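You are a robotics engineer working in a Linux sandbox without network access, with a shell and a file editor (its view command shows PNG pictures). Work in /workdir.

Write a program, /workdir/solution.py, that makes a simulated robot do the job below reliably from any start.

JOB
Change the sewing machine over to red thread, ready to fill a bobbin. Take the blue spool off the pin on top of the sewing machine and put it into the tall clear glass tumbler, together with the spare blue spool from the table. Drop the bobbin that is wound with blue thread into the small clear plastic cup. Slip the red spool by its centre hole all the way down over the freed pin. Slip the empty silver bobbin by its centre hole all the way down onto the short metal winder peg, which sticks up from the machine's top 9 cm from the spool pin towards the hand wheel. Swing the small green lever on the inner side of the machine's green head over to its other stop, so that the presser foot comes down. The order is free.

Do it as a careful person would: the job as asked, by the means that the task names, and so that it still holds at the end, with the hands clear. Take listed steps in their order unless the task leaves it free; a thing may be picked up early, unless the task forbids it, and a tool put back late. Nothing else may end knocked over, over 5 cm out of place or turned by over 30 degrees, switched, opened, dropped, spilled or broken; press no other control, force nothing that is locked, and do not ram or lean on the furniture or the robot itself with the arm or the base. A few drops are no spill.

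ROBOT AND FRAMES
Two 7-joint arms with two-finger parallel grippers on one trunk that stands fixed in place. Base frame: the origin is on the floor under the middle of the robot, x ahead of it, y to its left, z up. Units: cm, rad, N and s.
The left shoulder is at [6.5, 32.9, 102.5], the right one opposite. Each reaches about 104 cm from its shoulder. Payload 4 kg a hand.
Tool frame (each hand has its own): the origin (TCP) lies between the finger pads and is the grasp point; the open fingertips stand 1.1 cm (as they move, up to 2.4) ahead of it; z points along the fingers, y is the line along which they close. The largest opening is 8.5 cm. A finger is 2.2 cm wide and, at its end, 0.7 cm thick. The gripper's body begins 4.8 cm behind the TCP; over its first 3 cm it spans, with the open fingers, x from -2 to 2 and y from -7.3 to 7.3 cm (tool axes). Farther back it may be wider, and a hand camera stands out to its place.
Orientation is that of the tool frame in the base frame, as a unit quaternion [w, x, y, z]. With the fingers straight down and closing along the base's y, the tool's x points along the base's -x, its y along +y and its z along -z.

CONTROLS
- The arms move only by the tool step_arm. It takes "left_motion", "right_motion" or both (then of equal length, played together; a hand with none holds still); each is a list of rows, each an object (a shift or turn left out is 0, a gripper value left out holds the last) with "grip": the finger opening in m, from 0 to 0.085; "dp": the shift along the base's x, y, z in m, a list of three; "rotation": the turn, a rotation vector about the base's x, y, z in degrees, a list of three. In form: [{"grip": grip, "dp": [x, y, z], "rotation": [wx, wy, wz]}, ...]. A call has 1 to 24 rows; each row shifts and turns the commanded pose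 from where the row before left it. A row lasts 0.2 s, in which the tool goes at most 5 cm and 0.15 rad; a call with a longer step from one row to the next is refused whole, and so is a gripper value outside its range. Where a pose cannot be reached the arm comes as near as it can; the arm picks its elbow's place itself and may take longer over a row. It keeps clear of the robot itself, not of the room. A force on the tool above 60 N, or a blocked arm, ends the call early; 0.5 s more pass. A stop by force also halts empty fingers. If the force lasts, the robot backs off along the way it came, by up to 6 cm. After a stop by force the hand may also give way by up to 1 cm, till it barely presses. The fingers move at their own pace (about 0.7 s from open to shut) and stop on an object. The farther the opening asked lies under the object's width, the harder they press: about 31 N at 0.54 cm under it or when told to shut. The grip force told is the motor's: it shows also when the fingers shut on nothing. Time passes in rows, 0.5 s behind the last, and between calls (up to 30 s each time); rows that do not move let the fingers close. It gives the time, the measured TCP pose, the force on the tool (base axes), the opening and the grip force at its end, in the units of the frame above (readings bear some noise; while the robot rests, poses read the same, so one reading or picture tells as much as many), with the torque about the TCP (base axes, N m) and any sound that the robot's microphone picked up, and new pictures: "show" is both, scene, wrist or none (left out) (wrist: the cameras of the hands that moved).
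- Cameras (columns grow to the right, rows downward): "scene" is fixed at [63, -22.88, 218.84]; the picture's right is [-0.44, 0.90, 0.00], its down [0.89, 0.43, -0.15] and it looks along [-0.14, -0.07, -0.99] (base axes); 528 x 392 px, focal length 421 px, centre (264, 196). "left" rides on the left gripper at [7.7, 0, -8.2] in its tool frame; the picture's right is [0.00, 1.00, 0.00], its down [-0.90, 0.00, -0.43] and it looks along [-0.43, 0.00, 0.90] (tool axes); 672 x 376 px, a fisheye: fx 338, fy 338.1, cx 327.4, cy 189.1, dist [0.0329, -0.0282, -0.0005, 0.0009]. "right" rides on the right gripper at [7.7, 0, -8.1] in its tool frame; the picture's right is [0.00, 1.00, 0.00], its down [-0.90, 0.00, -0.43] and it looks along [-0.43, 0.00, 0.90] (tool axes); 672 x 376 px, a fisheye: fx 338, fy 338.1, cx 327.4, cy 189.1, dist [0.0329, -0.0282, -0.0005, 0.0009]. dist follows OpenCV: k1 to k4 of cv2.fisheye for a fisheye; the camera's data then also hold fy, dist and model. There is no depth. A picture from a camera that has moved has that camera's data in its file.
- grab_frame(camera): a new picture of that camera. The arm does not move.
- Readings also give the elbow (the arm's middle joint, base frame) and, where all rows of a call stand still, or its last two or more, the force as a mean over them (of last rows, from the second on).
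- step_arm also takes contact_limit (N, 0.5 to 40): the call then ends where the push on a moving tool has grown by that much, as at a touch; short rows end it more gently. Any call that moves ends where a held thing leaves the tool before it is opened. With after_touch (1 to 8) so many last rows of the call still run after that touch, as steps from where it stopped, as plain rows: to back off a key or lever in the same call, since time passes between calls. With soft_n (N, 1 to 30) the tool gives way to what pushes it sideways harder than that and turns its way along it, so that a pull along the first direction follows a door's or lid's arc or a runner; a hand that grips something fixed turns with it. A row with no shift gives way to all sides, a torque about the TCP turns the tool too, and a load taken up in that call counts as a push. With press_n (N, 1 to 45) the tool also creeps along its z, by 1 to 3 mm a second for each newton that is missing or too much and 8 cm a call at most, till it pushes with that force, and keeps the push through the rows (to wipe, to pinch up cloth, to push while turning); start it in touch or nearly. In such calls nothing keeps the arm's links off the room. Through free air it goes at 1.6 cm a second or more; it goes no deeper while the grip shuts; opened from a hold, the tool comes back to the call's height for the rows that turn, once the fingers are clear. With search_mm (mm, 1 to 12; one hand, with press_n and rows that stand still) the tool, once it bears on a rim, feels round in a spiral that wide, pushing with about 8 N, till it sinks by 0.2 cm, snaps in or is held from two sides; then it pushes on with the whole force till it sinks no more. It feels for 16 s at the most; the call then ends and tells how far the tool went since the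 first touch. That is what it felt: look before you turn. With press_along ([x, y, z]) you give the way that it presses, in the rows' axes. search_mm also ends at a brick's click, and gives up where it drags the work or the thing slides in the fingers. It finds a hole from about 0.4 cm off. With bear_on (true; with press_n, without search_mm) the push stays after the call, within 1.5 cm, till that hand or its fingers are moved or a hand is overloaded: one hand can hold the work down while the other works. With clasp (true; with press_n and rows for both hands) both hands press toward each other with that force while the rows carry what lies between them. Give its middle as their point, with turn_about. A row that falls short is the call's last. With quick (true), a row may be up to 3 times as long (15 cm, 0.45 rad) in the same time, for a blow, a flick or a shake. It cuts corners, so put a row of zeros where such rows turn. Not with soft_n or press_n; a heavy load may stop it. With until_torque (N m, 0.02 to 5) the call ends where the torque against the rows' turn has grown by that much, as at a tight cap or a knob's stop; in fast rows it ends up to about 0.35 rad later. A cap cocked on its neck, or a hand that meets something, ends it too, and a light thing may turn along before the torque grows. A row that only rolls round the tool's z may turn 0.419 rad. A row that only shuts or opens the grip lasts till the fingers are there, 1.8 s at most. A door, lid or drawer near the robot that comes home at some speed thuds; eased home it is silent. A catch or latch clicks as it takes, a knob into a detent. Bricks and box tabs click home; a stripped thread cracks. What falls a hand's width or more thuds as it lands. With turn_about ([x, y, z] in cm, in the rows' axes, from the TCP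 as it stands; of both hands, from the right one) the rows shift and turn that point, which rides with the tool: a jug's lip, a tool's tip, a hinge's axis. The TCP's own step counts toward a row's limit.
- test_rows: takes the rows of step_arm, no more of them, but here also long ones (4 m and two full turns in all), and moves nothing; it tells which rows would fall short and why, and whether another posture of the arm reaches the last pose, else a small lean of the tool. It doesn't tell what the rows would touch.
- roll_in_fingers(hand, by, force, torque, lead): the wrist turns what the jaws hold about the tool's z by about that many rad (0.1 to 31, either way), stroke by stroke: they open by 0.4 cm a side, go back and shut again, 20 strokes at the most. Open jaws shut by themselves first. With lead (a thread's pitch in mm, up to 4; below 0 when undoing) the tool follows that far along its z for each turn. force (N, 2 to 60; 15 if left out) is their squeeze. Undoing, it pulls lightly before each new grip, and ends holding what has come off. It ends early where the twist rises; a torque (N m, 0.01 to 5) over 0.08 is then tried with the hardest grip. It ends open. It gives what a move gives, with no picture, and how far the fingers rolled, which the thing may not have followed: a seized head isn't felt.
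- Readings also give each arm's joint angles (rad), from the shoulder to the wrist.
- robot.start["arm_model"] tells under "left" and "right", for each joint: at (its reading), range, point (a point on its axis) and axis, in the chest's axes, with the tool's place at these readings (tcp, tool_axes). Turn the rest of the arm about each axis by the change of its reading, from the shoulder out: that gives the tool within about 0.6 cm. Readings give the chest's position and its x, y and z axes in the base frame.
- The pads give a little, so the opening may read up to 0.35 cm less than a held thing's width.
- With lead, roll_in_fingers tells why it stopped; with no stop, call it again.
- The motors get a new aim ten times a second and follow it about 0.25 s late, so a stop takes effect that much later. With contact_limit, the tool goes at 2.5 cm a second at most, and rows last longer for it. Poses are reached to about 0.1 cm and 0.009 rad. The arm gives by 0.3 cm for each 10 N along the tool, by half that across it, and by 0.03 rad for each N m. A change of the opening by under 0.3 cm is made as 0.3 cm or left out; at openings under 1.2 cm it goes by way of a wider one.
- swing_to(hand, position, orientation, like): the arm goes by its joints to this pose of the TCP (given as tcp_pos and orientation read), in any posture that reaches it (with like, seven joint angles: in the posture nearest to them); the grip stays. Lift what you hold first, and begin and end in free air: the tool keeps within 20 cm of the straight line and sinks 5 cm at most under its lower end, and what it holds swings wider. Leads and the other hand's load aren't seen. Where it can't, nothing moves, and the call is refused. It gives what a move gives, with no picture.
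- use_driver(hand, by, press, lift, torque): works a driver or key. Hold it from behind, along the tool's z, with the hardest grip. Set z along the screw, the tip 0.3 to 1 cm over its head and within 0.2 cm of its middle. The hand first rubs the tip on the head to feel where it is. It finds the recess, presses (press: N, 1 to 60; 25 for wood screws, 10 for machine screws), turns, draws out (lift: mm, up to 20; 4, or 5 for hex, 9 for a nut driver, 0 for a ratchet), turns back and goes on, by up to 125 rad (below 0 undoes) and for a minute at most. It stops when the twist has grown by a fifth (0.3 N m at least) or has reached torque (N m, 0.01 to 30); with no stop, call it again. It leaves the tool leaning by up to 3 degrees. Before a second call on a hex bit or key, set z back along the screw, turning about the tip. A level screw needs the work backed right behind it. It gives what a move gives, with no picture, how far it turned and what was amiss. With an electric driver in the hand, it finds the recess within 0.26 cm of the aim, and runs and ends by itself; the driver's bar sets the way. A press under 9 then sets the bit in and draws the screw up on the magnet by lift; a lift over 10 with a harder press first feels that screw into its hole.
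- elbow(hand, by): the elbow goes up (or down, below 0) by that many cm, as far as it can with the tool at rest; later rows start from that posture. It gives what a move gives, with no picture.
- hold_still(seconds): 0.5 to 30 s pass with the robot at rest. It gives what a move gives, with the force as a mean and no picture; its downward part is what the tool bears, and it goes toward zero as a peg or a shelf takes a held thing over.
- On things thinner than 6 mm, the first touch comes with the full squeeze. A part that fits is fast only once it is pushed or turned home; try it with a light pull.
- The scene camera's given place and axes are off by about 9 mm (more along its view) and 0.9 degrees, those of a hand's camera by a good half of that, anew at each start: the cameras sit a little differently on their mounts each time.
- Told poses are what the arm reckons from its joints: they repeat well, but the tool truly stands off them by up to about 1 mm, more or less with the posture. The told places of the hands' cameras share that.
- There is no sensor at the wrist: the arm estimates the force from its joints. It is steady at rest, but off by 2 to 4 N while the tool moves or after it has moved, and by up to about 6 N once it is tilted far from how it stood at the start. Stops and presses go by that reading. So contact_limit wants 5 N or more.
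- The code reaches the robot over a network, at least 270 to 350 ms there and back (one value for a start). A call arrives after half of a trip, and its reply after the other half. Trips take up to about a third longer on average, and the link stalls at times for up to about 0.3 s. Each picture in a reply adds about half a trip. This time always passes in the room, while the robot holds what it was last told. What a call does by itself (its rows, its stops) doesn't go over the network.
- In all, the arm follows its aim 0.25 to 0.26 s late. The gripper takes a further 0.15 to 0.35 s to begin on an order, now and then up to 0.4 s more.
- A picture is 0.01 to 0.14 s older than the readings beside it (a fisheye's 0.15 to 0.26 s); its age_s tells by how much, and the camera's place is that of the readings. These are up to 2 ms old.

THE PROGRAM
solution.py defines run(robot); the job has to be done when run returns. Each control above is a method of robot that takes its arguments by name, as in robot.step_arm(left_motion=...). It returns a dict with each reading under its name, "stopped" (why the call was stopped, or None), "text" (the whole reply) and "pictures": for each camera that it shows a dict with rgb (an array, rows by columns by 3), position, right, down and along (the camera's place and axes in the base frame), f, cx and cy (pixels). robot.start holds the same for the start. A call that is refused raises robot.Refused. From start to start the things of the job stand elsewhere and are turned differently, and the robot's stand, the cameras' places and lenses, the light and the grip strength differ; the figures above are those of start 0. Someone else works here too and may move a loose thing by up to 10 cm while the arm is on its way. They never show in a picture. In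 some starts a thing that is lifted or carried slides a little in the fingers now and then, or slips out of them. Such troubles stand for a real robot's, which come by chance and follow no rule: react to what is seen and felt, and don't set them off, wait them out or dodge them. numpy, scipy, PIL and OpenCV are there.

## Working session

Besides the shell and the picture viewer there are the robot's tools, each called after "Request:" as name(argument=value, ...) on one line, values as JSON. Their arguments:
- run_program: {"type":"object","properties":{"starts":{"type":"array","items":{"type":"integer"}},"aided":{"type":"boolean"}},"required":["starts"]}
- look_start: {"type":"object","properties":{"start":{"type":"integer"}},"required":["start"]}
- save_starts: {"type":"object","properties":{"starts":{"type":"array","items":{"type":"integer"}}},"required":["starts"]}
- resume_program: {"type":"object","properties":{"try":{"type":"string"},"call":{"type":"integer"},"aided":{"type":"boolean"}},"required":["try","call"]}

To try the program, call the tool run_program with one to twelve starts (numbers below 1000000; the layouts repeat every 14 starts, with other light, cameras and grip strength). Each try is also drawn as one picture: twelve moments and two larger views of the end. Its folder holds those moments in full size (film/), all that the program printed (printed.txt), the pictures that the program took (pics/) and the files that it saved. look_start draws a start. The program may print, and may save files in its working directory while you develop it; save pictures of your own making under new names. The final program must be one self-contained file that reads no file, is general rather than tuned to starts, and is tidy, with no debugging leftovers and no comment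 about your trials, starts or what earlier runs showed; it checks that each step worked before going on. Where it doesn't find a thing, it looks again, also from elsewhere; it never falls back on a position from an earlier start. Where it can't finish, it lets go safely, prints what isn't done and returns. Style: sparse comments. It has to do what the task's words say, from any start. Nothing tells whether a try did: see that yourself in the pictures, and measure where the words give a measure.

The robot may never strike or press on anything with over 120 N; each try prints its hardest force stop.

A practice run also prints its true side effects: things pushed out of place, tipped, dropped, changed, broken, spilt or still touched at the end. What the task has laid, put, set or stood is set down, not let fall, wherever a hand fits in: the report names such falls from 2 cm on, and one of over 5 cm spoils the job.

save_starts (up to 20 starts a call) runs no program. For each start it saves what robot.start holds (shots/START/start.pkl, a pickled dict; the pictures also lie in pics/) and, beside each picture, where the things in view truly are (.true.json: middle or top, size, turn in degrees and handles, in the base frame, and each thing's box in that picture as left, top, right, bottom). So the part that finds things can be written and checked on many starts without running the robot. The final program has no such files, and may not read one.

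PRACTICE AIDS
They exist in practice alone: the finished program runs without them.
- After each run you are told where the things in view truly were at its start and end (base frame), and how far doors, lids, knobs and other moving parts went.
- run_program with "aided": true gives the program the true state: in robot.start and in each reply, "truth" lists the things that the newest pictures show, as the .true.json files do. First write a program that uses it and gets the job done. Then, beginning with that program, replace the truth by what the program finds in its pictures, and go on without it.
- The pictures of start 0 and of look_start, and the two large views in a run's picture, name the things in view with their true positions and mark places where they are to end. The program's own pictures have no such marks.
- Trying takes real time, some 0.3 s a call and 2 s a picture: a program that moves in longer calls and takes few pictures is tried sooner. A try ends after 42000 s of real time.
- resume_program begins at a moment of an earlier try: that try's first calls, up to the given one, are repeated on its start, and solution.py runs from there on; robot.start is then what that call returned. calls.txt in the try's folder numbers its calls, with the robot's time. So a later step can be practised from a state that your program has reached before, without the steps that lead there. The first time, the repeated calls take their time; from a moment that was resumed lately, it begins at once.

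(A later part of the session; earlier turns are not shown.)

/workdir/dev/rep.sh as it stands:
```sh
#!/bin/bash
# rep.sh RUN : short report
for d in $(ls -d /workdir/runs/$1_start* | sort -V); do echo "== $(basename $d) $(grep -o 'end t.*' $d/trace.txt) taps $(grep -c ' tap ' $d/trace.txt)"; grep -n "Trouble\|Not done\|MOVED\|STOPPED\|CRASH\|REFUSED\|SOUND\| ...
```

```bash
cd /workdir/dev && ./rep.sh 018 8; cd ../runs; echo; grep -B12 -A14 -m1 "left the fingers" 018_start8/trace.txt | cut -c1-170; grep -B8 -A12 -m1 "left the fingers" 018_start7/trace.txt | cut -c1-170;  grep -B7 -A8 "left the fingers" 018_start10/trace.txt | cut -c1-170
```

```text
== 018_start1 end t 309.3 taps 5
== 018_start7 end t 493.4 taps 9
30:   MOVED blue spool [7.57 0.57 0.  ]
152:   STOPPED stopped in row 5 (left hand): the held thing left the tool; the commanded pose is now the measured one t 348.5
153:   SOUND heard: thud t 348.5
154:Trouble: the blue bobbin left the fingers
156:lose blue bobbin t 348.5
187:Trouble: the lever is not down
193:Trouble: the lever is not down
199:Trouble: the lever is not down
== 018_start8 end t 997.1 taps 12
26:   MOVED blue spool [-2.97  4.19  0.  ]
146:lose empty bobbin t 313.4
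147:Trouble: the empty bobbin is not down on the winder peg
174:Trouble: not found: empty bobbin
184:   STOPPED stopped in row 2 (right hand): the held thing left the tool; the commanded pose is now the measured one t 417.3
185:   SOUND heard: thud t 417.3
186:Trouble: the blue bobbin left the fingers
188:lose blue bobbin t 417.3
== 018_start9 end t 395.2 taps 5
51:   STOPPED stopped in row 8 (right hand): the force on the tool changed by as much as was asked; the commanded pose now lies on the row's line, as far along as the tool got t 123.9
53:Trouble: the spool met the tumbler
== 018_start10 end t 428.3 taps 11
16:   MOVED empty bobbin [-23.59 -22.51   0.  ]
84:   STOPPED stopped in row 3 (right hand): the held thing left the tool; the commanded pose is now the measured one t 196.5
85:   SOUND heard: thud t 196.5
86:Trouble: the red spool left the fingers
88:lose red spool t 196.5
99:   STOPPED stopped in row 8 (right hand): the held thing left the tool; the commanded pose is now the measured one t 216.8
100:   SOUND heard: thud t 216.8
101:Trouble: the red spool left the fingers
== 018_start11 end t 358.5 taps 7
78:   MOVED red spool [-6.17 -5.46  0.  ]
== 018_start12 end t 632.5 taps 19
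136:Trouble: the empty bobbin is not down on the winder peg
200:lose blue bobbin t 379.0
201:Trouble: the bobbin is not in the cup
228:Trouble: not found: blue bobbin
259:Trouble: not found: blue bobbin
286:Trouble: not found: blue bobbin
313:Trouble: not found: blue bobbin
340:Trouble: not found: blue bobbin
== 018_start13 end t 456.6 taps 8
99:   MOVED tumbler [10.67 -2.08  0.  ]
135:   MOVED tumbler [-10.67   2.02   0.  ]

Trouble: not found: empty bobbin
recover t 396.0
drop_bobbin t 397.8
    choose ([('r', 25), ('r', 10)], ('right', 25)) cpu0.3
pick blue bobbin right tilt25 t 397.8
    reach right az -55 q [-1.12  0.36 -0.63  1.95  0.7   0.59 -0.93] cpu0.9
  [55] t405 fetch.pick.approach r cpu0.4: cup[-0.02 -0.04] blue_bobbin[ 0.   -0.04] yaw 44.7
  [56] t408 fetch.pick.approach r cpu0.4: cup[-0.04 -0.  ] blue_bobbin[-0.   -0.04] yaw 44.7
    feel False left [ 0.01  0.05 -0.  ] cpu0.0
    load[57] [-0.42  0.03  2.21] pitch 25.0 change [0.05 0.03 0.03] 0.0 op 1.82 err [ 0.   -0.07 -0.  ] tilt 1 believed 0
   STOPPED stopped in row 2 (right hand): the held thing left the tool; the commanded pose is now the measured one t 417.3
   SOUND heard: thud t 417.3
Trouble: the blue bobbin left the fingers
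recover t 417.3
lose blue bobbin t 417.3
   SOUND heard: thud, thud, thud t 418.3
drop_bobbin t 418.3
    reach right az -90 q [ 0.2   0.59 -0.05  1.82  1.01  1.28 -2.42] cpu0.1
  [58] t421 fetch.search.view r cpu0.2: tumbler cup yaw 0.2
    reach right az -120 q [ 0.12  0.61  0.02  1.78  0.72  1.47 -2.55] cpu0.1
  [59] t424 fetch.search.view r cpu0.2: tumbler cup yaw 0.1
    reach right az -150 q [-0.13  0.59  0.16  1.83  0.56  1.49 -2.6 ] cpu0.1
  [60] t426 fetch.search.view r cpu0.5:  yaw 44.9
    reach right az -105 q [ 0.17  0.76 -0.01  1.46  0.85  1.5  -2.33] cpu0.1
  [61] t429 fetch.search.view r cpu0.3: tumbler cup yaw 0.2
    reach right az -90 q [ 0.21  0.59 -0.04  1.82  1.    1.28 -2.41] cpu0.1
  [62] t431 fetch.search.view r cpu0.2: tumbler cup yaw 0.2
pick blue bobbin left tilt25 t 328.5
    reach left az -45 q [-0.98  0.31  0.79  2.03 -0.56  0.52  0.57] cpu0.4
  [44] t336 fetch.pick.approach l cpu0.3: blue_bobbin[0.04 0.08] yaw 44.8
  [45] t339 fetch.pick.approach l cpu0.3: blue_bobbin[0.05 0.09] yaw 44.8
    feel False left [-0.05 -0.08  0.01] cpu0.0
    load[46] [-0.44  0.05  2.2 ] pitch 25.0 change [0.04 0.05 0.02] 0.0 op 2.05 err [ 0.07 -0.01  0.01] tilt 0 believed 0
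   STOPPED stopped in row 5 (left hand): the held thing left the tool; the commanded pose is now the measured one t 348.5
   SOUND heard: thud t 348.5
Trouble: the blue bobbin left the fingers
recover t 348.5
lose blue bobbin t 348.5
drop_bobbin t 349.6
    reach left az -90 q [-0.39 -1.    1.77  2.04  0.02  0.78  1.53] cpu0.1
  [47] t355 fetch.search.view l cpu0.3: tumbler[-0.05  0.01] cup[-0.06 -0.03] blue_bobbin[-0.04  0.07] yaw 0.6
    choose ([('l', 25)], ('left', 25)) cpu0.3
pick blue bobbin left tilt25 t 354.8
    reach left az -96 q [ 0.5  -0.59  2.15  1.79  0.14  0.79  1.  ] cpu0.3
  [48] t360 fetch.pick.approach l cpu0.2: tumbler[0.   0.01] blue_bobbin[0.03 0.06] yaw 0.0
  [49] t362 fetch.pick.approach l cpu0.3: blue_bobbin[0.05 0.07] yaw 44.8
    feel False left [-0.03  0.   -0.  ] cpu0.0
    load[50] [-0.45  0.01  2.19] pitch 25.0 change [0.02 0.01 0.01] -0.0 op 1.82 err [ 0.06  0.05 -0.03] tilt 0 believed 0
    reach right az 55 q [ 0.59  0.66  0.84  1.8  -1.18  1.52  2.45] cpu0.3
  [30] t184 fetch.pick.approach r cpu0.4: tumbler[0.04 0.09] red_spool[ 0.03 -0.07] empty_bobbin[ 0.05 -0.03] yaw 44.7
  [31] t187 fetch.pick.approach r cpu0.6: red_spool[ 0.01 -0.07] empty_bobbin[ 0.05 -0.04] yaw 44.7
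    feel False left [-0.02  0.01  0.01] cpu0.0
    load[32] [-0.83  0.01  1.84] pitch 45.0 change [0.02 0.01 0.02] -0.0 op 3.07 err [-0.02 -0.05  0.01] tilt 0 believed 0
   STOPPED stopped in row 3 (right hand): the held thing left the tool; the commanded pose is now the measured one t 196.5
   SOUND heard: thud t 196.5
Trouble: the red spool left the fingers
recover t 196.5
lose red spool t 196.5
mount_spool t 197.5
    reach right az 45 q [-0.02  0.57  0.41  1.92 -1.06  1.46  2.58] cpu0.1
  [33] t201 fetch.search.view r cpu0.8: empty_bobbin[ 0.01 -0.04] red_spool[-0.02 -0.04] yaw 44.7
    choose ([('r', 45)], ('right', 45)) cpu0.2
pick red spool right tilt45 t 200.7
    reach right az 55 q [ 0.3   0.56  0.37  1.78 -1.02  1.28  2.33] cpu0.3
  [34] t206 fetch.pick.approach r cpu0.5: tumbler[0.05 0.09] empty_bobbin[ 0.04 -0.04] red_spool[ 0.02 -0.03] yaw 44.7
  [35] t209 fetch.pick.approach r cpu0.6: empty_bobbin[ 0.06 -0.02] red_spool[-0.   -0.04] yaw 44.7
    feel False left [ 0.   -0.05  0.01] cpu0.0
    load[36] [-0.8  -0.01  1.88] pitch 45.0 change [ 0.05 -0.01  0.05] 0.0 op 2.88 err [-0.01 -0.02  0.04] tilt 0 believed 0
   STOPPED stopped in row 8 (right hand): the held thing left the tool; the commanded pose is now the measured one t 216.8
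   SOUND heard: thud t 216.8
Trouble: the red spool left the fingers
recover t 216.8
lose red spool t 216.8
mount_bobbin t 217.9
    choose ([('r', 45), ('l', 45)], ('right', 45)) cpu0.4
pick empty bobbin right tilt45 t 217.9
    reach right az 10 q [ 0.62  0.55  0.39  1.81 -1.46  0.61  1.8 ] cpu0.3
  [37] t222 fetch.pick.approach r cpu0.8: tumbler[0.   0.06] empty_bobbin[-0. -0.] yaw 44.7
  [38] t225 fetch.pick.approach r cpu0.8: empty_bobbin[-0.02 -0.01] yaw 44.7
```

```bash
cd /workdir; ls dev dev/parts runs | head -120; wc -l dev/parts/*; cat dev/parts/00_head* dev/parts/10_pic*
```

```text
dev:
a1.py
a2.py
a3.py
a4.py
a5.py
a6.py
a7.py
a8.py
b1.py
b2.py
b3.py
b4.py
c1.py
c2.py
c3.py
c4.py
c5.py
c6.py
cal4.py
cam.py
ed.py
g2.py
g3.py
g4.py
g5.py
geo.py
grid.py
k1.py
lib.py
m0.png
m1.png
m2.png
m3.png
mf.py
mk.sh
mont.py
parts
parts_old
plan.py
proto13.py
rep.sh
rows.pkl
truth.py
truth.txt
tum.py
z.png
z2.png
z3.png
z4.png

dev/parts:
00_head.py
10_pic.py
20_kin.py
25_see.py
27_eyes.py
30_arm.py
40_job.py
90_dev.py
base.py
ex1.py
t_ex.py
t_job.py

runs:
003_start4
004_start4
005_start6
006_start6
007_start3
008_start3
009_start3
010_start3
011_start3
012_start3
013_start0
013_start1
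013_start2
013_start5
014_start3
016_start0
016_start1
016_start2
016_start3
017_start0
017_start1
017_start4
017_start5
017_start6
017_start7
018_start1
018_start10
018_start11
018_start12
018_start13
018_start7
018_start8
018_start9
   111 dev/parts/00_head.py
    54 dev/parts/10_pic.py
   220 dev/parts/20_kin.py
   227 dev/parts/25_see.py
   134 dev/parts/27_eyes.py
   334 dev/parts/30_arm.py
   555 dev/parts/40_job.py
   109 dev/parts/90_dev.py
    57 dev/parts/base.py
    26 dev/parts/ex1.py
    17 dev/parts/t_ex.py
   306 dev/parts/t_job.py
  2150 total
"""Change the sewing machine over to red thread. Lengths are in cm, angles in rad.

Places are given in the base frame, or in the machine frame: its origin is on the floor under the
spool pin, x runs toward the green head, y toward the operator and z up.
"""
from contextlib import suppress
from dataclasses import dataclass, field, replace
from functools import partial
from itertools import product

import cv2
import numpy as np
from scipy import ndimage
from scipy.optimize import least_squares
from scipy.spatial.transform import Rotation

rad = np.radians
UP = np.array([0.0, 0.0, 1.0])
AZIMUTHS = rad(np.arange(0, 360, 15))
CAMERA_PLACE = np.array([7.7, 0, -8.2])

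TABLE_Z, TRAVEL_Z = 80.0, 90.0
TABLE_AREA = (-27, 62, 5, 41)
TABLE_BOX = (-28, 125, -28, 40, 60, TABLE_Z)
MACHINE_BOXES = {
    'bed': (-16, 23.5, -6.5, 10.5, 80, 87.5),
    'tray': (8, 34, -7, 19, 80, 87.1),
    'column': (-16, -3.5, -5.5, 9.7, 80, 108.6),
    'arm': (-14, 22, -3, 7.3, 101, 109),
    'head': (13.6, 23, -3.5, 8.4, 95, 108.6),
    'wheel': (-19, -16, -2.7, 6.7, 97.8, 107.2),
    'controls': (-13.5, -7, 9, 12.3, 88.5, 101.5),
    'button': (17.5, 20.5, 8, 9.8, 97, 100),
    'slider': (-6, -4.4, 4.2, 5.8, 109, 110.5),
    'post': (-11.5, -10.5, 1.5, 2.5, 109, 110.3),
    'guide': (16, 17.3, -0.6, 0.6, 109, 110.6),
    'lever': (11.9, 12.9, 5.5, 11.3, 94, 99.4),
    'pin': (-0.3, 0.3, -0.3, 0.3, 109, 113.5),
    'peg': (-8.8, -8.2, 1.7, 2.3, 109, 111.3),
}
ROOM_BOXES = [TABLE_BOX, (-200, 200, -60, -27, 0, 300), (-20, 200, -60, -21, 124, 300),
              (-26, -14, -28, -5, 80, 105), (72, 125, -28, 40, 80, 125)]
ROBOT_BOXES = [(-11, 16, -47, 47, 0, 75), (-10, -2, -4, 4, 0, 250)]
TRAY_FRONT, TRAY_TOP, TRAY_THICKNESS = 19.0, 87.0, 0.5
PIN_FOOT, PIN_TOP = np.array([0, 0, 109.1]), 113.5
PEG_FOOT, PEG_TOP = np.array([-8.5, 2, 109.4]), 111.25
SLIDER_TOP = np.array([-5.2, 4.9, 110.4])
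LEVER_PIVOT, LEVER_LENGTH, LEVER_RADIUS = np.array([12.4, 6, 97]), 5.25, 0.45
LEVER_UP, LEVER_DOWN = rad(20.5), rad(-29.5)


@dataclass(frozen=True)
class Kind:
    """A round thing. Reels have a hole and a core between two flanges; a vessel's rim shows dark or bright."""
    name: str
    radius: float
    height: float
    least_fit: float
    hole: float = 0.0
    core: float = 0.0
    flange: float = 0.0
    rim: float = 0.0
    rim_shade: int = 0


RED_SPOOL = Kind('red spool', 1.55, 5.0, 0.5, hole=0.38, core=1.36, flange=0.2)
BLUE_SPOOL = replace(RED_SPOOL, name='blue spool')
BLUE_BOBBIN = Kind('blue bobbin', 1.05, 1.15, 0.5, hole=0.32, core=0.9, flange=0.1)
EMPTY_BOBBIN = replace(BLUE_BOBBIN, name='empty bobbin', core=0.42)
TUMBLER = Kind('tumbler', 4.0, 9.2, 0.4, rim=3.82, rim_shade=-1)
CUP = Kind('cup', 3.0, 5.2, 0.5, rim=2.9, rim_shade=1)
FELT = Kind('spool pin', 1.75, 0.1, 0.5)
WINDER = Kind('winder peg', 0.85, 0.4, 0.4, flange=0.4)
TUMBLER_FLOOR, TUMBLER_INSIDE = 81.2, ([81.5, 89.2], [3.17, 3.63])
CUP_FLOOR = 80.3
FIRST_LEAN = rad(8)


class Trouble(Exception):
    """A step did not work."""


class NoWay(Trouble):
    """No clear way leads there."""


def unit(v):
    return v / (np.linalg.norm(v, axis=-1, keepdims=True) + 1e-12)


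def heading(azimuth):
    return np.array([np.cos(azimuth), np.sin(azimuth), 0.0])


def azimuth_of(v):
    return np.arctan2(v[1], v[0])


def turn(vector):
    return Rotation.from_rotvec(vector).as_matrix()


def turn_between(a, b):
    return Rotation.from_matrix(b @ np.swapaxes(a, -1, -2)).as_rotvec()


def tool_axes(azimuth, tilt):
    """Fingers tilted from straight down toward the azimuth, with the camera on top."""
    x = np.cos(tilt) * heading(azimuth) + np.sin(tilt) * UP
    z = np.sin(tilt) * heading(azimuth) - np.cos(tilt) * UP
    return np.column_stack([x, np.cross(z, x), z])


# ---------------------------------------------------------------- pictures

class Picture:
    """A camera's picture; mount is the shift and turn by which its told pose is off."""

    def __init__(self, data, mount=np.zeros(6), arm=None):
        self.rgb = data['rgb'].astype(np.float32)
        self.hand, self.load = arm and (*arm.pose, arm.opening), arm and arm.load
        axes = Rotation.from_matrix(np.column_stack([data[k] for k in ('right', 'down', 'along')])).as_matrix()
        self.told = np.array(data['position']), axes
        self.position, self.axes = data['position'] + axes @ mount[:3], axes @ turn(mount[3:])
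        self.focal = np.array([data['f'], data.get('fy', data['f'])])
        self.middle = np.array([data['cx'], data['cy']])
        self.angles = np.linspace(0, 1.4, 1401)
        self.spread = np.tan(self.angles)
        if data.get('model') == 'fisheye':
            self.spread = self.angles * np.polyval([*data['dist'][::-1], 1], self.angles ** 2)

    def distance(self, points):
        return np.linalg.norm(points - self.position, axis=-1)

    def project(self, points):
        local = (points - self.position) @ self.axes
        off = np.hypot(local[..., :1], local[..., 1:2]) + 1e-9
        spread = np.interp(np.arctan2(off, local[..., 2:]), self.angles, self.spread)
        return self.middle + self.focal * local[..., :2] * spread / off

    def frames(self, points):
        pixels = self.project(points)
        return np.all((pixels > 2) & (pixels < np.array(self.rgb.shape[1::-1]) - 3), -1)

    def shows(self, points):
        """Which points lie in the frame and not behind the camera's own fingers or what they hold."""
        p, r, opening = self.hand
        y, tip = opening / 2, finger_reach(opening)
        fingers = [(-1.1, 1.1, y, y + 0.8, tip - 4, tip), (-0.8, 0.8, y, y + 1.5, tip - 4, tip - 0.6),
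                   (-1.9, 1.9, y - 0.2, y + 3.2, -9, tip - 3.6), (-2, 2, 0, 7.3, -9, -4.4)]
        lengths = np.arange(3, 19, 0.15)
        local = (self.position + unit(points - self.position)[..., None, :] * lengths[:, None] - p) @ r
        blocked = self.load.gap(local) < 0.1 if self.load else False
        local[..., 1] = np.abs(local[..., 1])
        blocked |= box_gap(local, fingers) < 0.06
        return self.frames(points) & ~(blocked & (lengths < self.distance(points)[..., None] - 0.1)).any(-1)

    def sample(self, pixels):
        flat = pixels.astype(np.float32).reshape(-1, pixels.shape[-2], 2)
        found = cv2.remap(self.rgb, flat, None, cv2.INTER_LINEAR, borderMode=cv2.BORDER_REPLICATE)
        return found.reshape(*pixels.shape[:-1], 3)

    def colours(self, points):
        """Logarithms of red, green and blue, so that their differences do not depend on the light."""
        return np.log(self.sample(self.project(points)) + 6)
```

```bash
cd /workdir; cat dev/parts/20_kin* dev/parts/25_see*
```

```text
# ---------------------------------------------------------------- shapes and kinematics

PAD_SPHERES = 16


def finger_reach(opening):
    """How far the fingertips stand ahead of the TCP."""
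    return np.sqrt(5.75 ** 2 - (opening / 2 - 0.57) ** 2) - 3.3


def hand_spheres(opening):
    """The hand as rows of x, y, z, radius in the tool frame, the pads first; the radii include a margin."""
    y, tip = opening / 2, finger_reach(opening)
    half = [(x, y + 0.35, tip - back, 0.42) for x in (-0.75, 0.75) for back in (0.35, 1.3, 2.3)]
    half += [(0, y + 0.9, tip - 1.3, 0.65), (0, y + 1.1, tip - 2.3, 0.8)]
    half += [(x, y + out, tip - back, 0.85) for x in (-0.7, 0.7) for out, back in ((0.8, 3.4), (1.6, 4.4))]
    knuckle = np.linspace([y + 2.5, tip - 5.3], [5.65 + 0.15 * y, -6.3 - 0.55 * y], 4)
    half += [(x, *place, 0.85) for x in (-0.7, 0.7) for place in knuckle]
    half += [(0, 4.3, -7.6, 2.0)] + [(x, y + 0.8, tip - 4.5, 0.8) for x in (-1.35, 1.35)] + [(0, y / 2 + 1, -5, 2.4)]
    half += [(8.4, 1.8, -10.3, 2.8), (6.3, 2.3, -16.3, 3.2)]
    middle = [(0, 0, -9.5, 4.6), (-3.8, 0, -10.6, 3.2)] + [(0, 0, z, 5.3) for z in (-14, -19, -25)]
    pads = np.array(half[:8])
    return np.vstack([pads, pads * [1, -1, 1, 1], half[8:], np.array(half[8:]) * [1, -1, 1, 1], middle])


def finger_edges(opening):
    """Points on the outer edges of one finger, in the tool frame."""
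    y, tip = opening / 2, finger_reach(opening)
    back = np.arange(0, 8, 0.1)
    edges = [(np.interp(back, [3.8, 3.9], [1.1, 1.35]), np.interp(back, [3.8, 4.7], [0.72, 3])),
             (np.interp(back, [3.8, 3.9], [0.75, 1.35]), np.interp(back, [0.5, 0.6, 3.9, 4.7], [0.72, 1.42, 1.42, 3]))]
    return np.vstack([np.column_stack([sign * x, y + out, tip - back]) for x, out in edges for sign in (-1, 1)])


def box_gap(points, boxes):
    boxes = np.asarray(boxes, np.float32)
    gap = np.full(points.shape[:-1], np.inf, np.float32)
    x, y, z = np.moveaxis(points.astype(np.float32), -1, 0)
    for box in boxes:
        square = 0
        for v, low, high in zip((x, y, z), box[0::2], box[1::2]):
            square = square + np.maximum(np.maximum(low - v, v - high), 0) ** 2
        gap = np.minimum(gap, square)
    return np.sqrt(gap)


def segment_gap(points, a, b):
    along = np.clip(np.sum((points - a) * (b - a), -1) / np.sum((b - a) ** 2, -1), 0, 1)
    return np.linalg.norm(points - a - along[..., None] * (b - a), axis=-1)


def glide(p0, r0, p1, r1, shift=4.0, angle=0.14):
    """Poses along straight moves, the first left out; a leading batch axis stays in front."""
    spin = turn_between(r0, r1)
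    n = int(np.ceil(max(np.linalg.norm(p1 - p0, axis=-1).max() / shift,
                        np.linalg.norm(spin, axis=-1).max() / angle, 1)))
    shares = np.arange(1, n + 1) / n
    return (np.stack([p0 + s * (p1 - p0) for s in shares], -2),
            np.stack([turn(s * spin) @ r0 for s in shares], -3))


class Chain:
    """Kinematics of one arm, for many postures at once."""

    def __init__(self, model, chest):
        self.low, self.high = np.array(model['range']).T
        self.points, self.axes = np.array(model['point']) + chest, unit(np.array(model['axis']))
        self.tcp = np.array(model['tcp']) + chest
        self.tool = Rotation.from_matrix(np.array(model['tool_axes']).T).as_matrix()
        stretched = self.forward(-np.array([model['at']]))
        self.tcp, self.tool, self.points, self.axes = (part[0] for part in stretched)
        self.shoulder = self.points[1]

    def forward(self, q):
        """TCP, tool axes, joint points and joint axes."""
        r, t = np.tile(np.eye(3), (len(q), 1, 1)), np.zeros((len(q), 3))
        points, axes = [], []
        for point, axis, angle in zip(self.points, self.axes, q.T):
            points.append(r @ point + t)
            axes.append(r @ axis)
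            k = np.cross(np.eye(3), axis)
            r = r @ (np.eye(3) + np.sin(angle)[:, None, None] * k + (1 - np.cos(angle))[:, None, None] * (k @ k))
            t = points[-1] - r @ point
        return r @ self.tcp + t, r @ self.tool, np.stack(points, 1), np.stack(axes, 1)

    def follow(self, q, p, r, rounds=2):
        """Least joint motion to the poses, as the robot makes it, and what is left of the way."""
        for _ in range(rounds):
            tcp, tool, points, axes = self.forward(q)
            error = np.hstack([(p - tcp) / 30, np.cross(tool, r, axis=-2).sum(-1) / 2])
            jac = np.concatenate([np.cross(axes, tcp[:, None] - points) / 30, axes], 2)
            gram = np.swapaxes(jac, 1, 2) @ jac + 1e-4 * np.eye(6)
            step = (jac @ np.linalg.solve(gram, error[..., None]))[..., 0]
            q = q + step / np.maximum(1, np.abs(step).max(1, keepdims=True) / 0.4)
        return q, np.linalg.norm(error, axis=1)

    def postures(self, p, r):
        """Postures with the elbow up for each pose, and the pose that each belongs to."""
        upper, fore = np.diff(self.points[[1, 3, 5], 2])
        swivels = rad(np.arange(-75, 76, 15))
        owner = np.repeat(np.arange(len(p)), len(swivels))
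        swivel = np.tile(swivels, len(p))[:, None]
        line = p[owner] - (self.tcp[2] - self.points[5, 2]) * r[owner, :, 2] - self.shoulder
        span = np.linalg.norm(line, axis=1, keepdims=True)
        keep = (span[:, 0] > 26) & (span[:, 0] < upper + fore - 0.2)
        owner, swivel, line, span = owner[keep], swivel[keep], line[keep], span[keep]
        if not len(owner):
            return np.zeros((0, 7)), owner
        along = (upper ** 2 - fore ** 2 + span ** 2) / (2 * span)
        side = unit(np.cross(UP, line))
        out = np.cos(swivel) * np.cross(unit(line), side) + np.sin(swivel) * side
        elbow = along * unit(line) + np.sqrt(upper ** 2 - along ** 2) * out
        a, b = unit(elbow), unit(line - elbow)
        hinge = unit(np.cross(a, b))
        top = Rotation.from_matrix(np.stack([np.cross(hinge, a), hinge, a], 2))
        low = np.stack([np.cross(hinge, b), hinge, b], 1)
        wrist = Rotation.from_matrix(low @ r[owner] @ self.tool.T)
        bend = np.arccos(np.sum(a * b, 1, keepdims=True))
        both = [[e, e * [1, -1, 1] + [np.pi, 0, np.pi]] for e in (top.as_euler('ZYZ'), wrist.as_euler('ZYZ'))]
        q = np.vstack([np.hstack([s, bend, w]) for s in both[0] for w in both[1]])
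        q = (q * np.sign(self.axes.sum(1)) + np.pi) % (2 * np.pi) - np.pi
        owner = np.tile(owner, 4)
        keep = self.slack(q) > 0
        q, miss = self.follow(q[keep], p[owner[keep]], r[owner[keep]], 4)
        return q[miss < 0.01], owner[keep][miss < 0.01]

    def slack(self, q):
        """How far the joints stay from their ends and the elbow from being straight."""
        return np.minimum(np.minimum(q - self.low, self.high - q).min(-1) - 0.08, q[..., 3] - 0.3)

    @staticmethod
    def link_spheres(points):
        shoulder, elbow, wrist = points[:, 1], points[:, 3], points[:, 5]
        centres = [shoulder + s * (elbow - shoulder) for s in np.linspace(0.2, 1, 6)]
        centres += [elbow + s * (wrist - elbow) for s in np.linspace(0.25, 1, 4)]
        return np.stack(centres, 1), np.array([7, 7, 7, 7, 7, 8.5, 6.5, 6.5, 6.5, 7])


@dataclass(eq=False)
class Thing:
    kind: Kind
    centre: np.ndarray = None
    axis: np.ndarray = field(default_factory=UP.copy)
    track: list = field(default_factory=list)

    @property
    def upright(self):
        return abs(self.axis[2]) > 0.9

    @property
    def top(self):
        return self.centre + self.axis * self.kind.height / 2

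    @property
    def foot(self):
        return self.centre - self.axis * self.kind.height / 2

    def gap(self, points):
        along = (points - self.centre) @ self.axis
        across = np.linalg.norm(points - self.centre - along[..., None] * self.axis, axis=-1)
        return np.hypot(np.maximum(np.abs(along) - self.kind.height / 2, 0), np.maximum(across - self.kind.radius, 0))

    def apart(self, other):
        return np.linalg.norm(self.centre - other.centre)

    def carried_by(self, p, r):
        return Thing(self.kind, p + r @ self.centre, r @ self.axis)

    def seen_from(self, p, r):
        return Thing(self.kind, (self.centre - p) @ r, self.axis @ r)


def standing_on(kind, foot):
    return Thing(kind, foot + kind.height / 2 * UP)


class World:
    """Where the machine and the loose things are believed to be; doubt is how far off the machine may be."""

    def __init__(self):
        self.origin, self.yaw, self.doubt, self.things = np.zeros(3), 0.0, 0.0, []

    @property
    def axes(self):
        return turn(self.yaw * UP)

    def to_base(self, points):
        return np.asarray(points, float) @ self.axes.T + self.origin

    def to_machine(self, points):
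        return (points - self.origin) @ self.axes

    def align(self, pin, peg):
        self.origin = pin * [1, 1, 0]
        self.yaw = azimuth_of(peg - pin) - azimuth_of(PEG_FOOT)

    def forget(self, thing):
        self.things = [other for other in self.things if other is not thing]

    def place(self, thing, found):
        self.forget(thing)
        self.things.append(thing)
        thing.centre, thing.axis, thing.track = found.centre, found.axis, []

    def gap(self, points, skip=()):
        boxes = ROOM_BOXES + [box for name, box in MACHINE_BOXES.items() if name not in skip]
        gap = box_gap(self.to_machine(points), boxes) - self.doubt
        low = points[..., 2] < 125
        near, rest = points[low], gap[low]
        for thing in self.things:
            if thing not in skip:
                rest = np.minimum(rest, thing.gap(near))
        gap[low] = rest
        return gap

    def hides(self, point, eye, skip=()):
        line = point + unit(eye - point) * np.arange(1.5, np.linalg.norm(eye - point), 0.5)[:, None]
        return bool(np.any(self.gap(line, ('pin', 'peg', *skip)) + self.doubt <= 1e-3))


# ---------------------------------------------------------------- finding things

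def ramp(values, low, high):
    return np.clip((values - low) / (high - low), 0, 1)


def level_grid(xs, ys, z):
    return np.stack([*np.meshgrid(xs, ys), np.full((len(ys), len(xs)), z)], -1)


def find_machine(picture):
    """The machine's rough place by its cream top and green tray on the wood, and how well that fits."""
    xs, ys, near = np.arange(-60, 160.0), np.arange(-160, 160.0), np.arange(-48, 49.0)
    white = np.log(np.percentile(picture.rgb[..., 1], 97) + 6)
    patches = [(109, [(-15, 22, -3, 7)]), (87, [(8, 34, 11, 19), (24, 34, -7, 11)]),
               (TABLE_Z, [(-24, 39, 20, 30), (-24, 7, 12, 20), (35, 39, -10, 20), (-20, 34, -15, -8)])]
    maps = []
    for k, (z, _) in enumerate(patches):
        grid = level_grid(xs, ys, z)
        red, green, _ = np.moveaxis(picture.colours(grid), -1, 0)
        pale = ramp(green, white - 0.6, white - 0.3) * ramp(red - green, -0.1, -0.04)
        likeness = (pale, ramp(green - red, 0.04, 0.12), ramp(red - green, 0.08, 0.18))[k]
        maps.append(np.where(picture.frames(grid), np.maximum(likeness, 0.4 * pale), 0.3).astype(np.float32))
    best = (0, None, None)
    for yaw in rad(np.arange(0, 360, 3)):
        local = level_grid(near, near, 0) @ turn(yaw * UP)
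        score = 1
        for likeness, (_, boxes) in zip(maps, patches):
            inside = (box_gap(local, [(*box, -1, 1) for box in boxes]) == 0).astype(np.float32)
            score = score * cv2.filter2D(likeness, -1, inside / inside.sum())
        row, column = np.unravel_index(score.argmax(), score.shape)
        if score.max() > best[0]:
            best = (score.max(), np.array([xs[column], ys[row], 0]), yaw)
    return best


def spokes_of(thing, eye):
    """The thing's axis turned toward the eye, and directions round it, starting toward the eye."""
    view = eye - thing.centre
    axis = thing.axis if view @ thing.axis > 0 else -thing.axis
    facing = unit(np.cross(axis, np.cross(view, axis) + 1e-4))
    angles = np.linspace(0, 2 * np.pi, 48, endpoint=False)[:, None]
    return axis, np.cos(angles) * facing + np.sin(angles) * np.cross(axis, facing)


def past_top(thing, axis, points, eye):
    """Which points the eye sees beside the thing's near end."""
    end = thing.centre + axis * (thing.kind.height / 2 - thing.kind.flange)
    share = ((end - points) @ axis) / ((eye - points) @ axis)
    crossing = points + share[:, None] * (eye - points)
    return (share > 1) | (np.linalg.norm(crossing - end, axis=1) > thing.kind.radius + 0.12)


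def outline(thing, eye):
    """Points on the edges that the eye sees of the thing, the edges' directions there, and weights."""
    kind = thing.kind
    axis, spokes = spokes_of(thing, eye)
    round_it, end = np.cross(axis, spokes), axis * kind.height / 2
    near, far, lip = thing.centre + end, thing.centre - end, kind.flange * axis
    facing = spokes @ (eye - thing.centre) > kind.radius
    ring = near + (kind.rim or kind.radius) * spokes - facing[:, None] * lip
    if not kind.hole:
        return ring, round_it, np.ones(len(spokes))
    open_end = unit(eye - near) @ axis > 0.3
    parts = [(ring, round_it, facing | open_end), (near + kind.hole * spokes, round_it, np.full(len(spokes), 0.7 * open_end))]
    lower = [(far + kind.radius * spokes, round_it, 0.6 * facing), (far + lip + kind.core * spokes, round_it, 0.6 * facing)]
    grazing = kind.core / max(spokes[0] @ (eye - thing.centre), kind.core)
    for sign in (-1, 1):
        side = grazing * spokes[0] + sign * np.sqrt(1 - grazing ** 2) * round_it[0]
        line = np.linspace(far + 2 * lip, near - 2 * lip, int(3 * kind.height)) + kind.core * side
        lower.append((line, np.tile(axis, (len(line), 1)), np.full(len(line), 0.6 * (grazing < 1))))
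    parts += [(points, along, weights * past_top(thing, axis, points, eye)) for points, along, weights in lower]
    return tuple(np.concatenate(column) for column in zip(*parts))


def settle(picture, thing, freedoms, inertia=0.01):
    """Fits the thing's outline to the picture, and tells from 0 to 1 how well it fits.

    Each row of freedoms is a shift and a turn by which the thing may be off either way.
    """
    freedoms = np.array(freedoms, float)
    grid = np.stack(np.meshgrid(*[np.linspace(-1, 1, 9)] * len(freedoms)), -1).reshape(-1, len(freedoms))
    thing, moved, fit = replace(thing), np.zeros(len(freedoms)), 0.0
    for scale in (1, 0.4, 0.15, 0.05, 0.02):
        points, along, weights = outline(thing, picture.position)
        keep = (weights > 0) & picture.shows(points)
        if weights[keep].sum() < 0.12 * weights.sum():
            return thing, 0.0
        points, along, weights = points[keep], along[keep], weights[keep] / weights[keep].sum()
        pixels = picture.project(points)
        across = unit(picture.project(points + 0.01 * along) - pixels) @ [[0, 1], [-1, 0]]
        nudges = freedoms[:, None, :3] + np.cross(freedoms[:, None, 3:], points - thing.centre)
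        effect = np.sum((picture.project(points + 0.01 * nudges) - pixels) * across, -1) * 100 * scale
        blur = max(0.8, np.abs(effect).max() / 7)
        span = np.ceil(np.abs(effect).sum(0).max() + 4 * blur)
        profile = picture.sample(pixels[:, None] + np.arange(-span, span + 0.1, 0.25)[:, None] * across[:, None])
        if thing.kind.rim:
            blur = max(blur, 0.1 * picture.focal[0] / picture.distance(thing.top))
            bend = ndimage.gaussian_filter1d(profile.mean(-1), 4 * blur, order=2) * (4 * blur) ** 2
            contrast = 3 * np.maximum(-thing.kind.rim_shade * bend, 0)
        else:
            slope = ndimage.gaussian_filter1d(profile, 4 * blur, 1, order=1) * 4 * blur
            contrast = np.linalg.norm(2 * slope - slope.mean(-1, keepdims=True), axis=-1)
        match = contrast / (contrast + 2 + 0.08 * profile.mean((1, 2))[:, None])
        at = 4 * (grid @ effect + span)
        rows, left = np.arange(len(points)), at.astype(int)
        fits = (match[rows, left] + (at - left) * np.diff(match)[rows, left]) @ weights
        best = np.argmax(fits - inertia * np.sum((moved + scale * grid) ** 2, 1))
        step, moved, fit = scale * grid[best] @ freedoms, moved + scale * grid[best], fits[best]
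        thing.centre, thing.axis = thing.centre + step[:3], turn(step[3:]) @ thing.axis
    return thing, float(fit)


def sliding(distance):
    return distance * np.eye(6)[:2]


def ring_places(picture, world, radius, z, area):
    """Likely middles of level circles within an area of the machine frame, best first."""
    grid = world.to_base(level_grid(np.arange(*area[:2], 0.1), np.arange(*area[2:], 0.1), z))
    down, right = np.gradient(cv2.GaussianBlur(picture.colours(grid), (0, 0), 0.8), axis=(0, 1))
    slope = right + 1j * down
    usable = picture.frames(grid) & (picture.distance(grid) < 52)
    grain = usable * (slope ** 2).sum(-1) / ((np.abs(slope) ** 2).sum(-1) + 0.025 ** 2)
    near = 0.1 * np.arange(-int(10 * radius) - 4, int(10 * radius) + 5)
    offsets = near + 1j * near[:, None]
    ring = np.exp(-0.5 * ((np.abs(offsets) - radius) / 0.12) ** 2)
    kernel = ring * np.exp(2j * np.angle(offsets)) / ring.sum()
    score = sum(cv2.filter2D(part(grain), -1, part(kernel)) for part in (np.real, np.imag))
    peaks = (score == ndimage.maximum_filter(score, 15)) & (score > 0.3)
    return grid[peaks][np.argsort(-score[peaks])]


def area_round(world, point, reach):
    x, y, _ = world.to_machine(point)
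    return x - reach, x + reach, y - reach, y + reach


def is_there(picture, thing, fit):
    """Whether the fitted outline is a real thing; a reel has to show a pale end with a hole in it."""
    kind = thing.kind
    axis, spokes = spokes_of(thing, picture.position)
    near = thing.centre + axis * kind.height / 2
    if fit < kind.least_fit or picture.shows(near + kind.radius * spokes).mean() < 0.55:
        return False
    if not kind.hole:
        return True
    face = np.median(picture.colours(near + 0.68 * kind.radius * spokes), 0)
    hole = np.percentile(picture.colours(near + 0.5 * kind.hole * spokes), 30, axis=0)
    return abs(face[0] - face[1]) < 0.16 and face[2] - face[0] < 0.15 and (face - hole).max() > 0.25


def is_gone(picture, thing):
    """Whether enough of the thing's place is in view to tell that it is not there."""
    shown = picture.shows(outline(thing, picture.position)[0]).mean()
    return shown > 0.18 and settle(picture, thing, sliding(0.25))[1] < thing.kind.least_fit


def kind_by_thread(picture, thing):
    """Which spool or bobbin it is, or None where its thread is not in plain view."""
    kind, eye = thing.kind, picture.position
    if not kind.hole:
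        return kind
    axis, spokes = spokes_of(thing, eye)
    lengths = np.linspace(-1, 1, 9)[:, None, None] * (kind.height / 2 - kind.flange - 0.15)
    side = (thing.centre + lengths * axis + 0.87 * kind.radius * spokes[np.arange(-5, 6)]).reshape(-1, 3)
    side = side[past_top(thing, axis, side, eye) & picture.shows(side)]
    is_spool = kind.height == RED_SPOOL.height
    if len(side) < 15 or picture.distance(thing.centre) > 47 or unit(eye - thing.centre) @ axis > (0.96 if is_spool else 0.87):
        return None
    red, green, blue = np.median(picture.colours(side), 0)
    if blue - red > 0.15:
        return BLUE_SPOOL if is_spool else BLUE_BOBBIN
    if is_spool:
        return RED_SPOOL if red - green > 0.55 else None
    return EMPTY_BOBBIN if blue < red - 0.05 else None


def standing(picture, world, kind, level, area):
    """Things of this shape that stand on a level, best first."""
    found = []
    for top in ring_places(picture, world, kind.rim or kind.radius, level + kind.height, area)[:8]:
        thing, fit = settle(picture, standing_on(kind, top - kind.height * UP), sliding(0.3))
        if is_there(picture, thing, fit):
            found.append((fit, thing))
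    return [thing for _, thing in sorted(found, key=lambda pair: -pair[0])]


def share_of(picture, points, channel, least):
    """The share of the points at which green (1) or blue (2) outweighs red."""
    colours = picture.colours(points)
    return np.mean(picture.shows(points) & (colours[:, channel] - colours[:, 0] > least))


def find_pin_and_winder(picture, world):
    """The spool on the pin and the winder, which is told from other marks by the green slider beside it."""
    for spool in standing(picture, world, BLUE_SPOOL, PIN_FOOT[2], (-11, 11, -11, 11)):
        for top in ring_places(picture, world, WINDER.radius, PEG_FOOT[2], area_round(world, spool.centre, 11))[:12]:
            guess = World()
            guess.align(spool.centre, top)
            slider = guess.to_base(SLIDER_TOP + 0.3 * np.array([heading(a) for a in AZIMUTHS]))
            fits = np.linalg.norm(guess.to_base(PEG_FOOT) - top) < 0.7 and np.cos(guess.yaw - world.yaw) > 0.7
            if fits and share_of(picture, slider, 1, 0.06) > 0.6:
                return spool, standing_on(WINDER, top - WINDER.height * UP)
    return None


def heading_error(picture, world):
    """How far the machine is turned from its believed heading, by the tray's front edge; 0 if that is not in view."""
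    xs, ys = np.arange(16, 33.0), TRAY_FRONT + np.arange(-2, 2, 0.05)
    from_front = world.to_machine(picture.position)[1] > TRAY_FRONT
    grid = world.to_base(level_grid(xs, ys, TRAY_TOP - TRAY_THICKNESS * from_front))
    green = picture.colours(grid) @ [-1, 1, 0]
    usable = picture.shows(grid[[0, -1]]).all(0) & (picture.distance(grid[0]) < 45)
    usable &= green[:8].mean(0) - green[-8:].mean(0) > 0.2
    errors = (ys[ndimage.gaussian_filter1d(green, 3, 0, order=1).argmin(0)] - TRAY_FRONT) / xs
    error = np.median(errors[usable]) if usable.any() else 0.0
    return error if np.sum(usable & (np.abs(errors - error) < 0.005)) >= 8 else 0.0


def lever_is_down(picture, world):
    """Whether the lever's outer part shows green against the bed where it lies at its lower stop."""
    points = LEVER_PIVOT + np.linspace(0.68, 0.84, 9)[:, None] * LEVER_LENGTH * [0, np.cos(LEVER_DOWN), np.sin(LEVER_DOWN)]
    lever, bed = (picture.colours(world.to_base(points - [aside, 0, 0])) @ [-1, 1, 0] for aside in (0, 1.5))
    return np.mean(lever > np.median(bed) + 0.08) > 0.7
```

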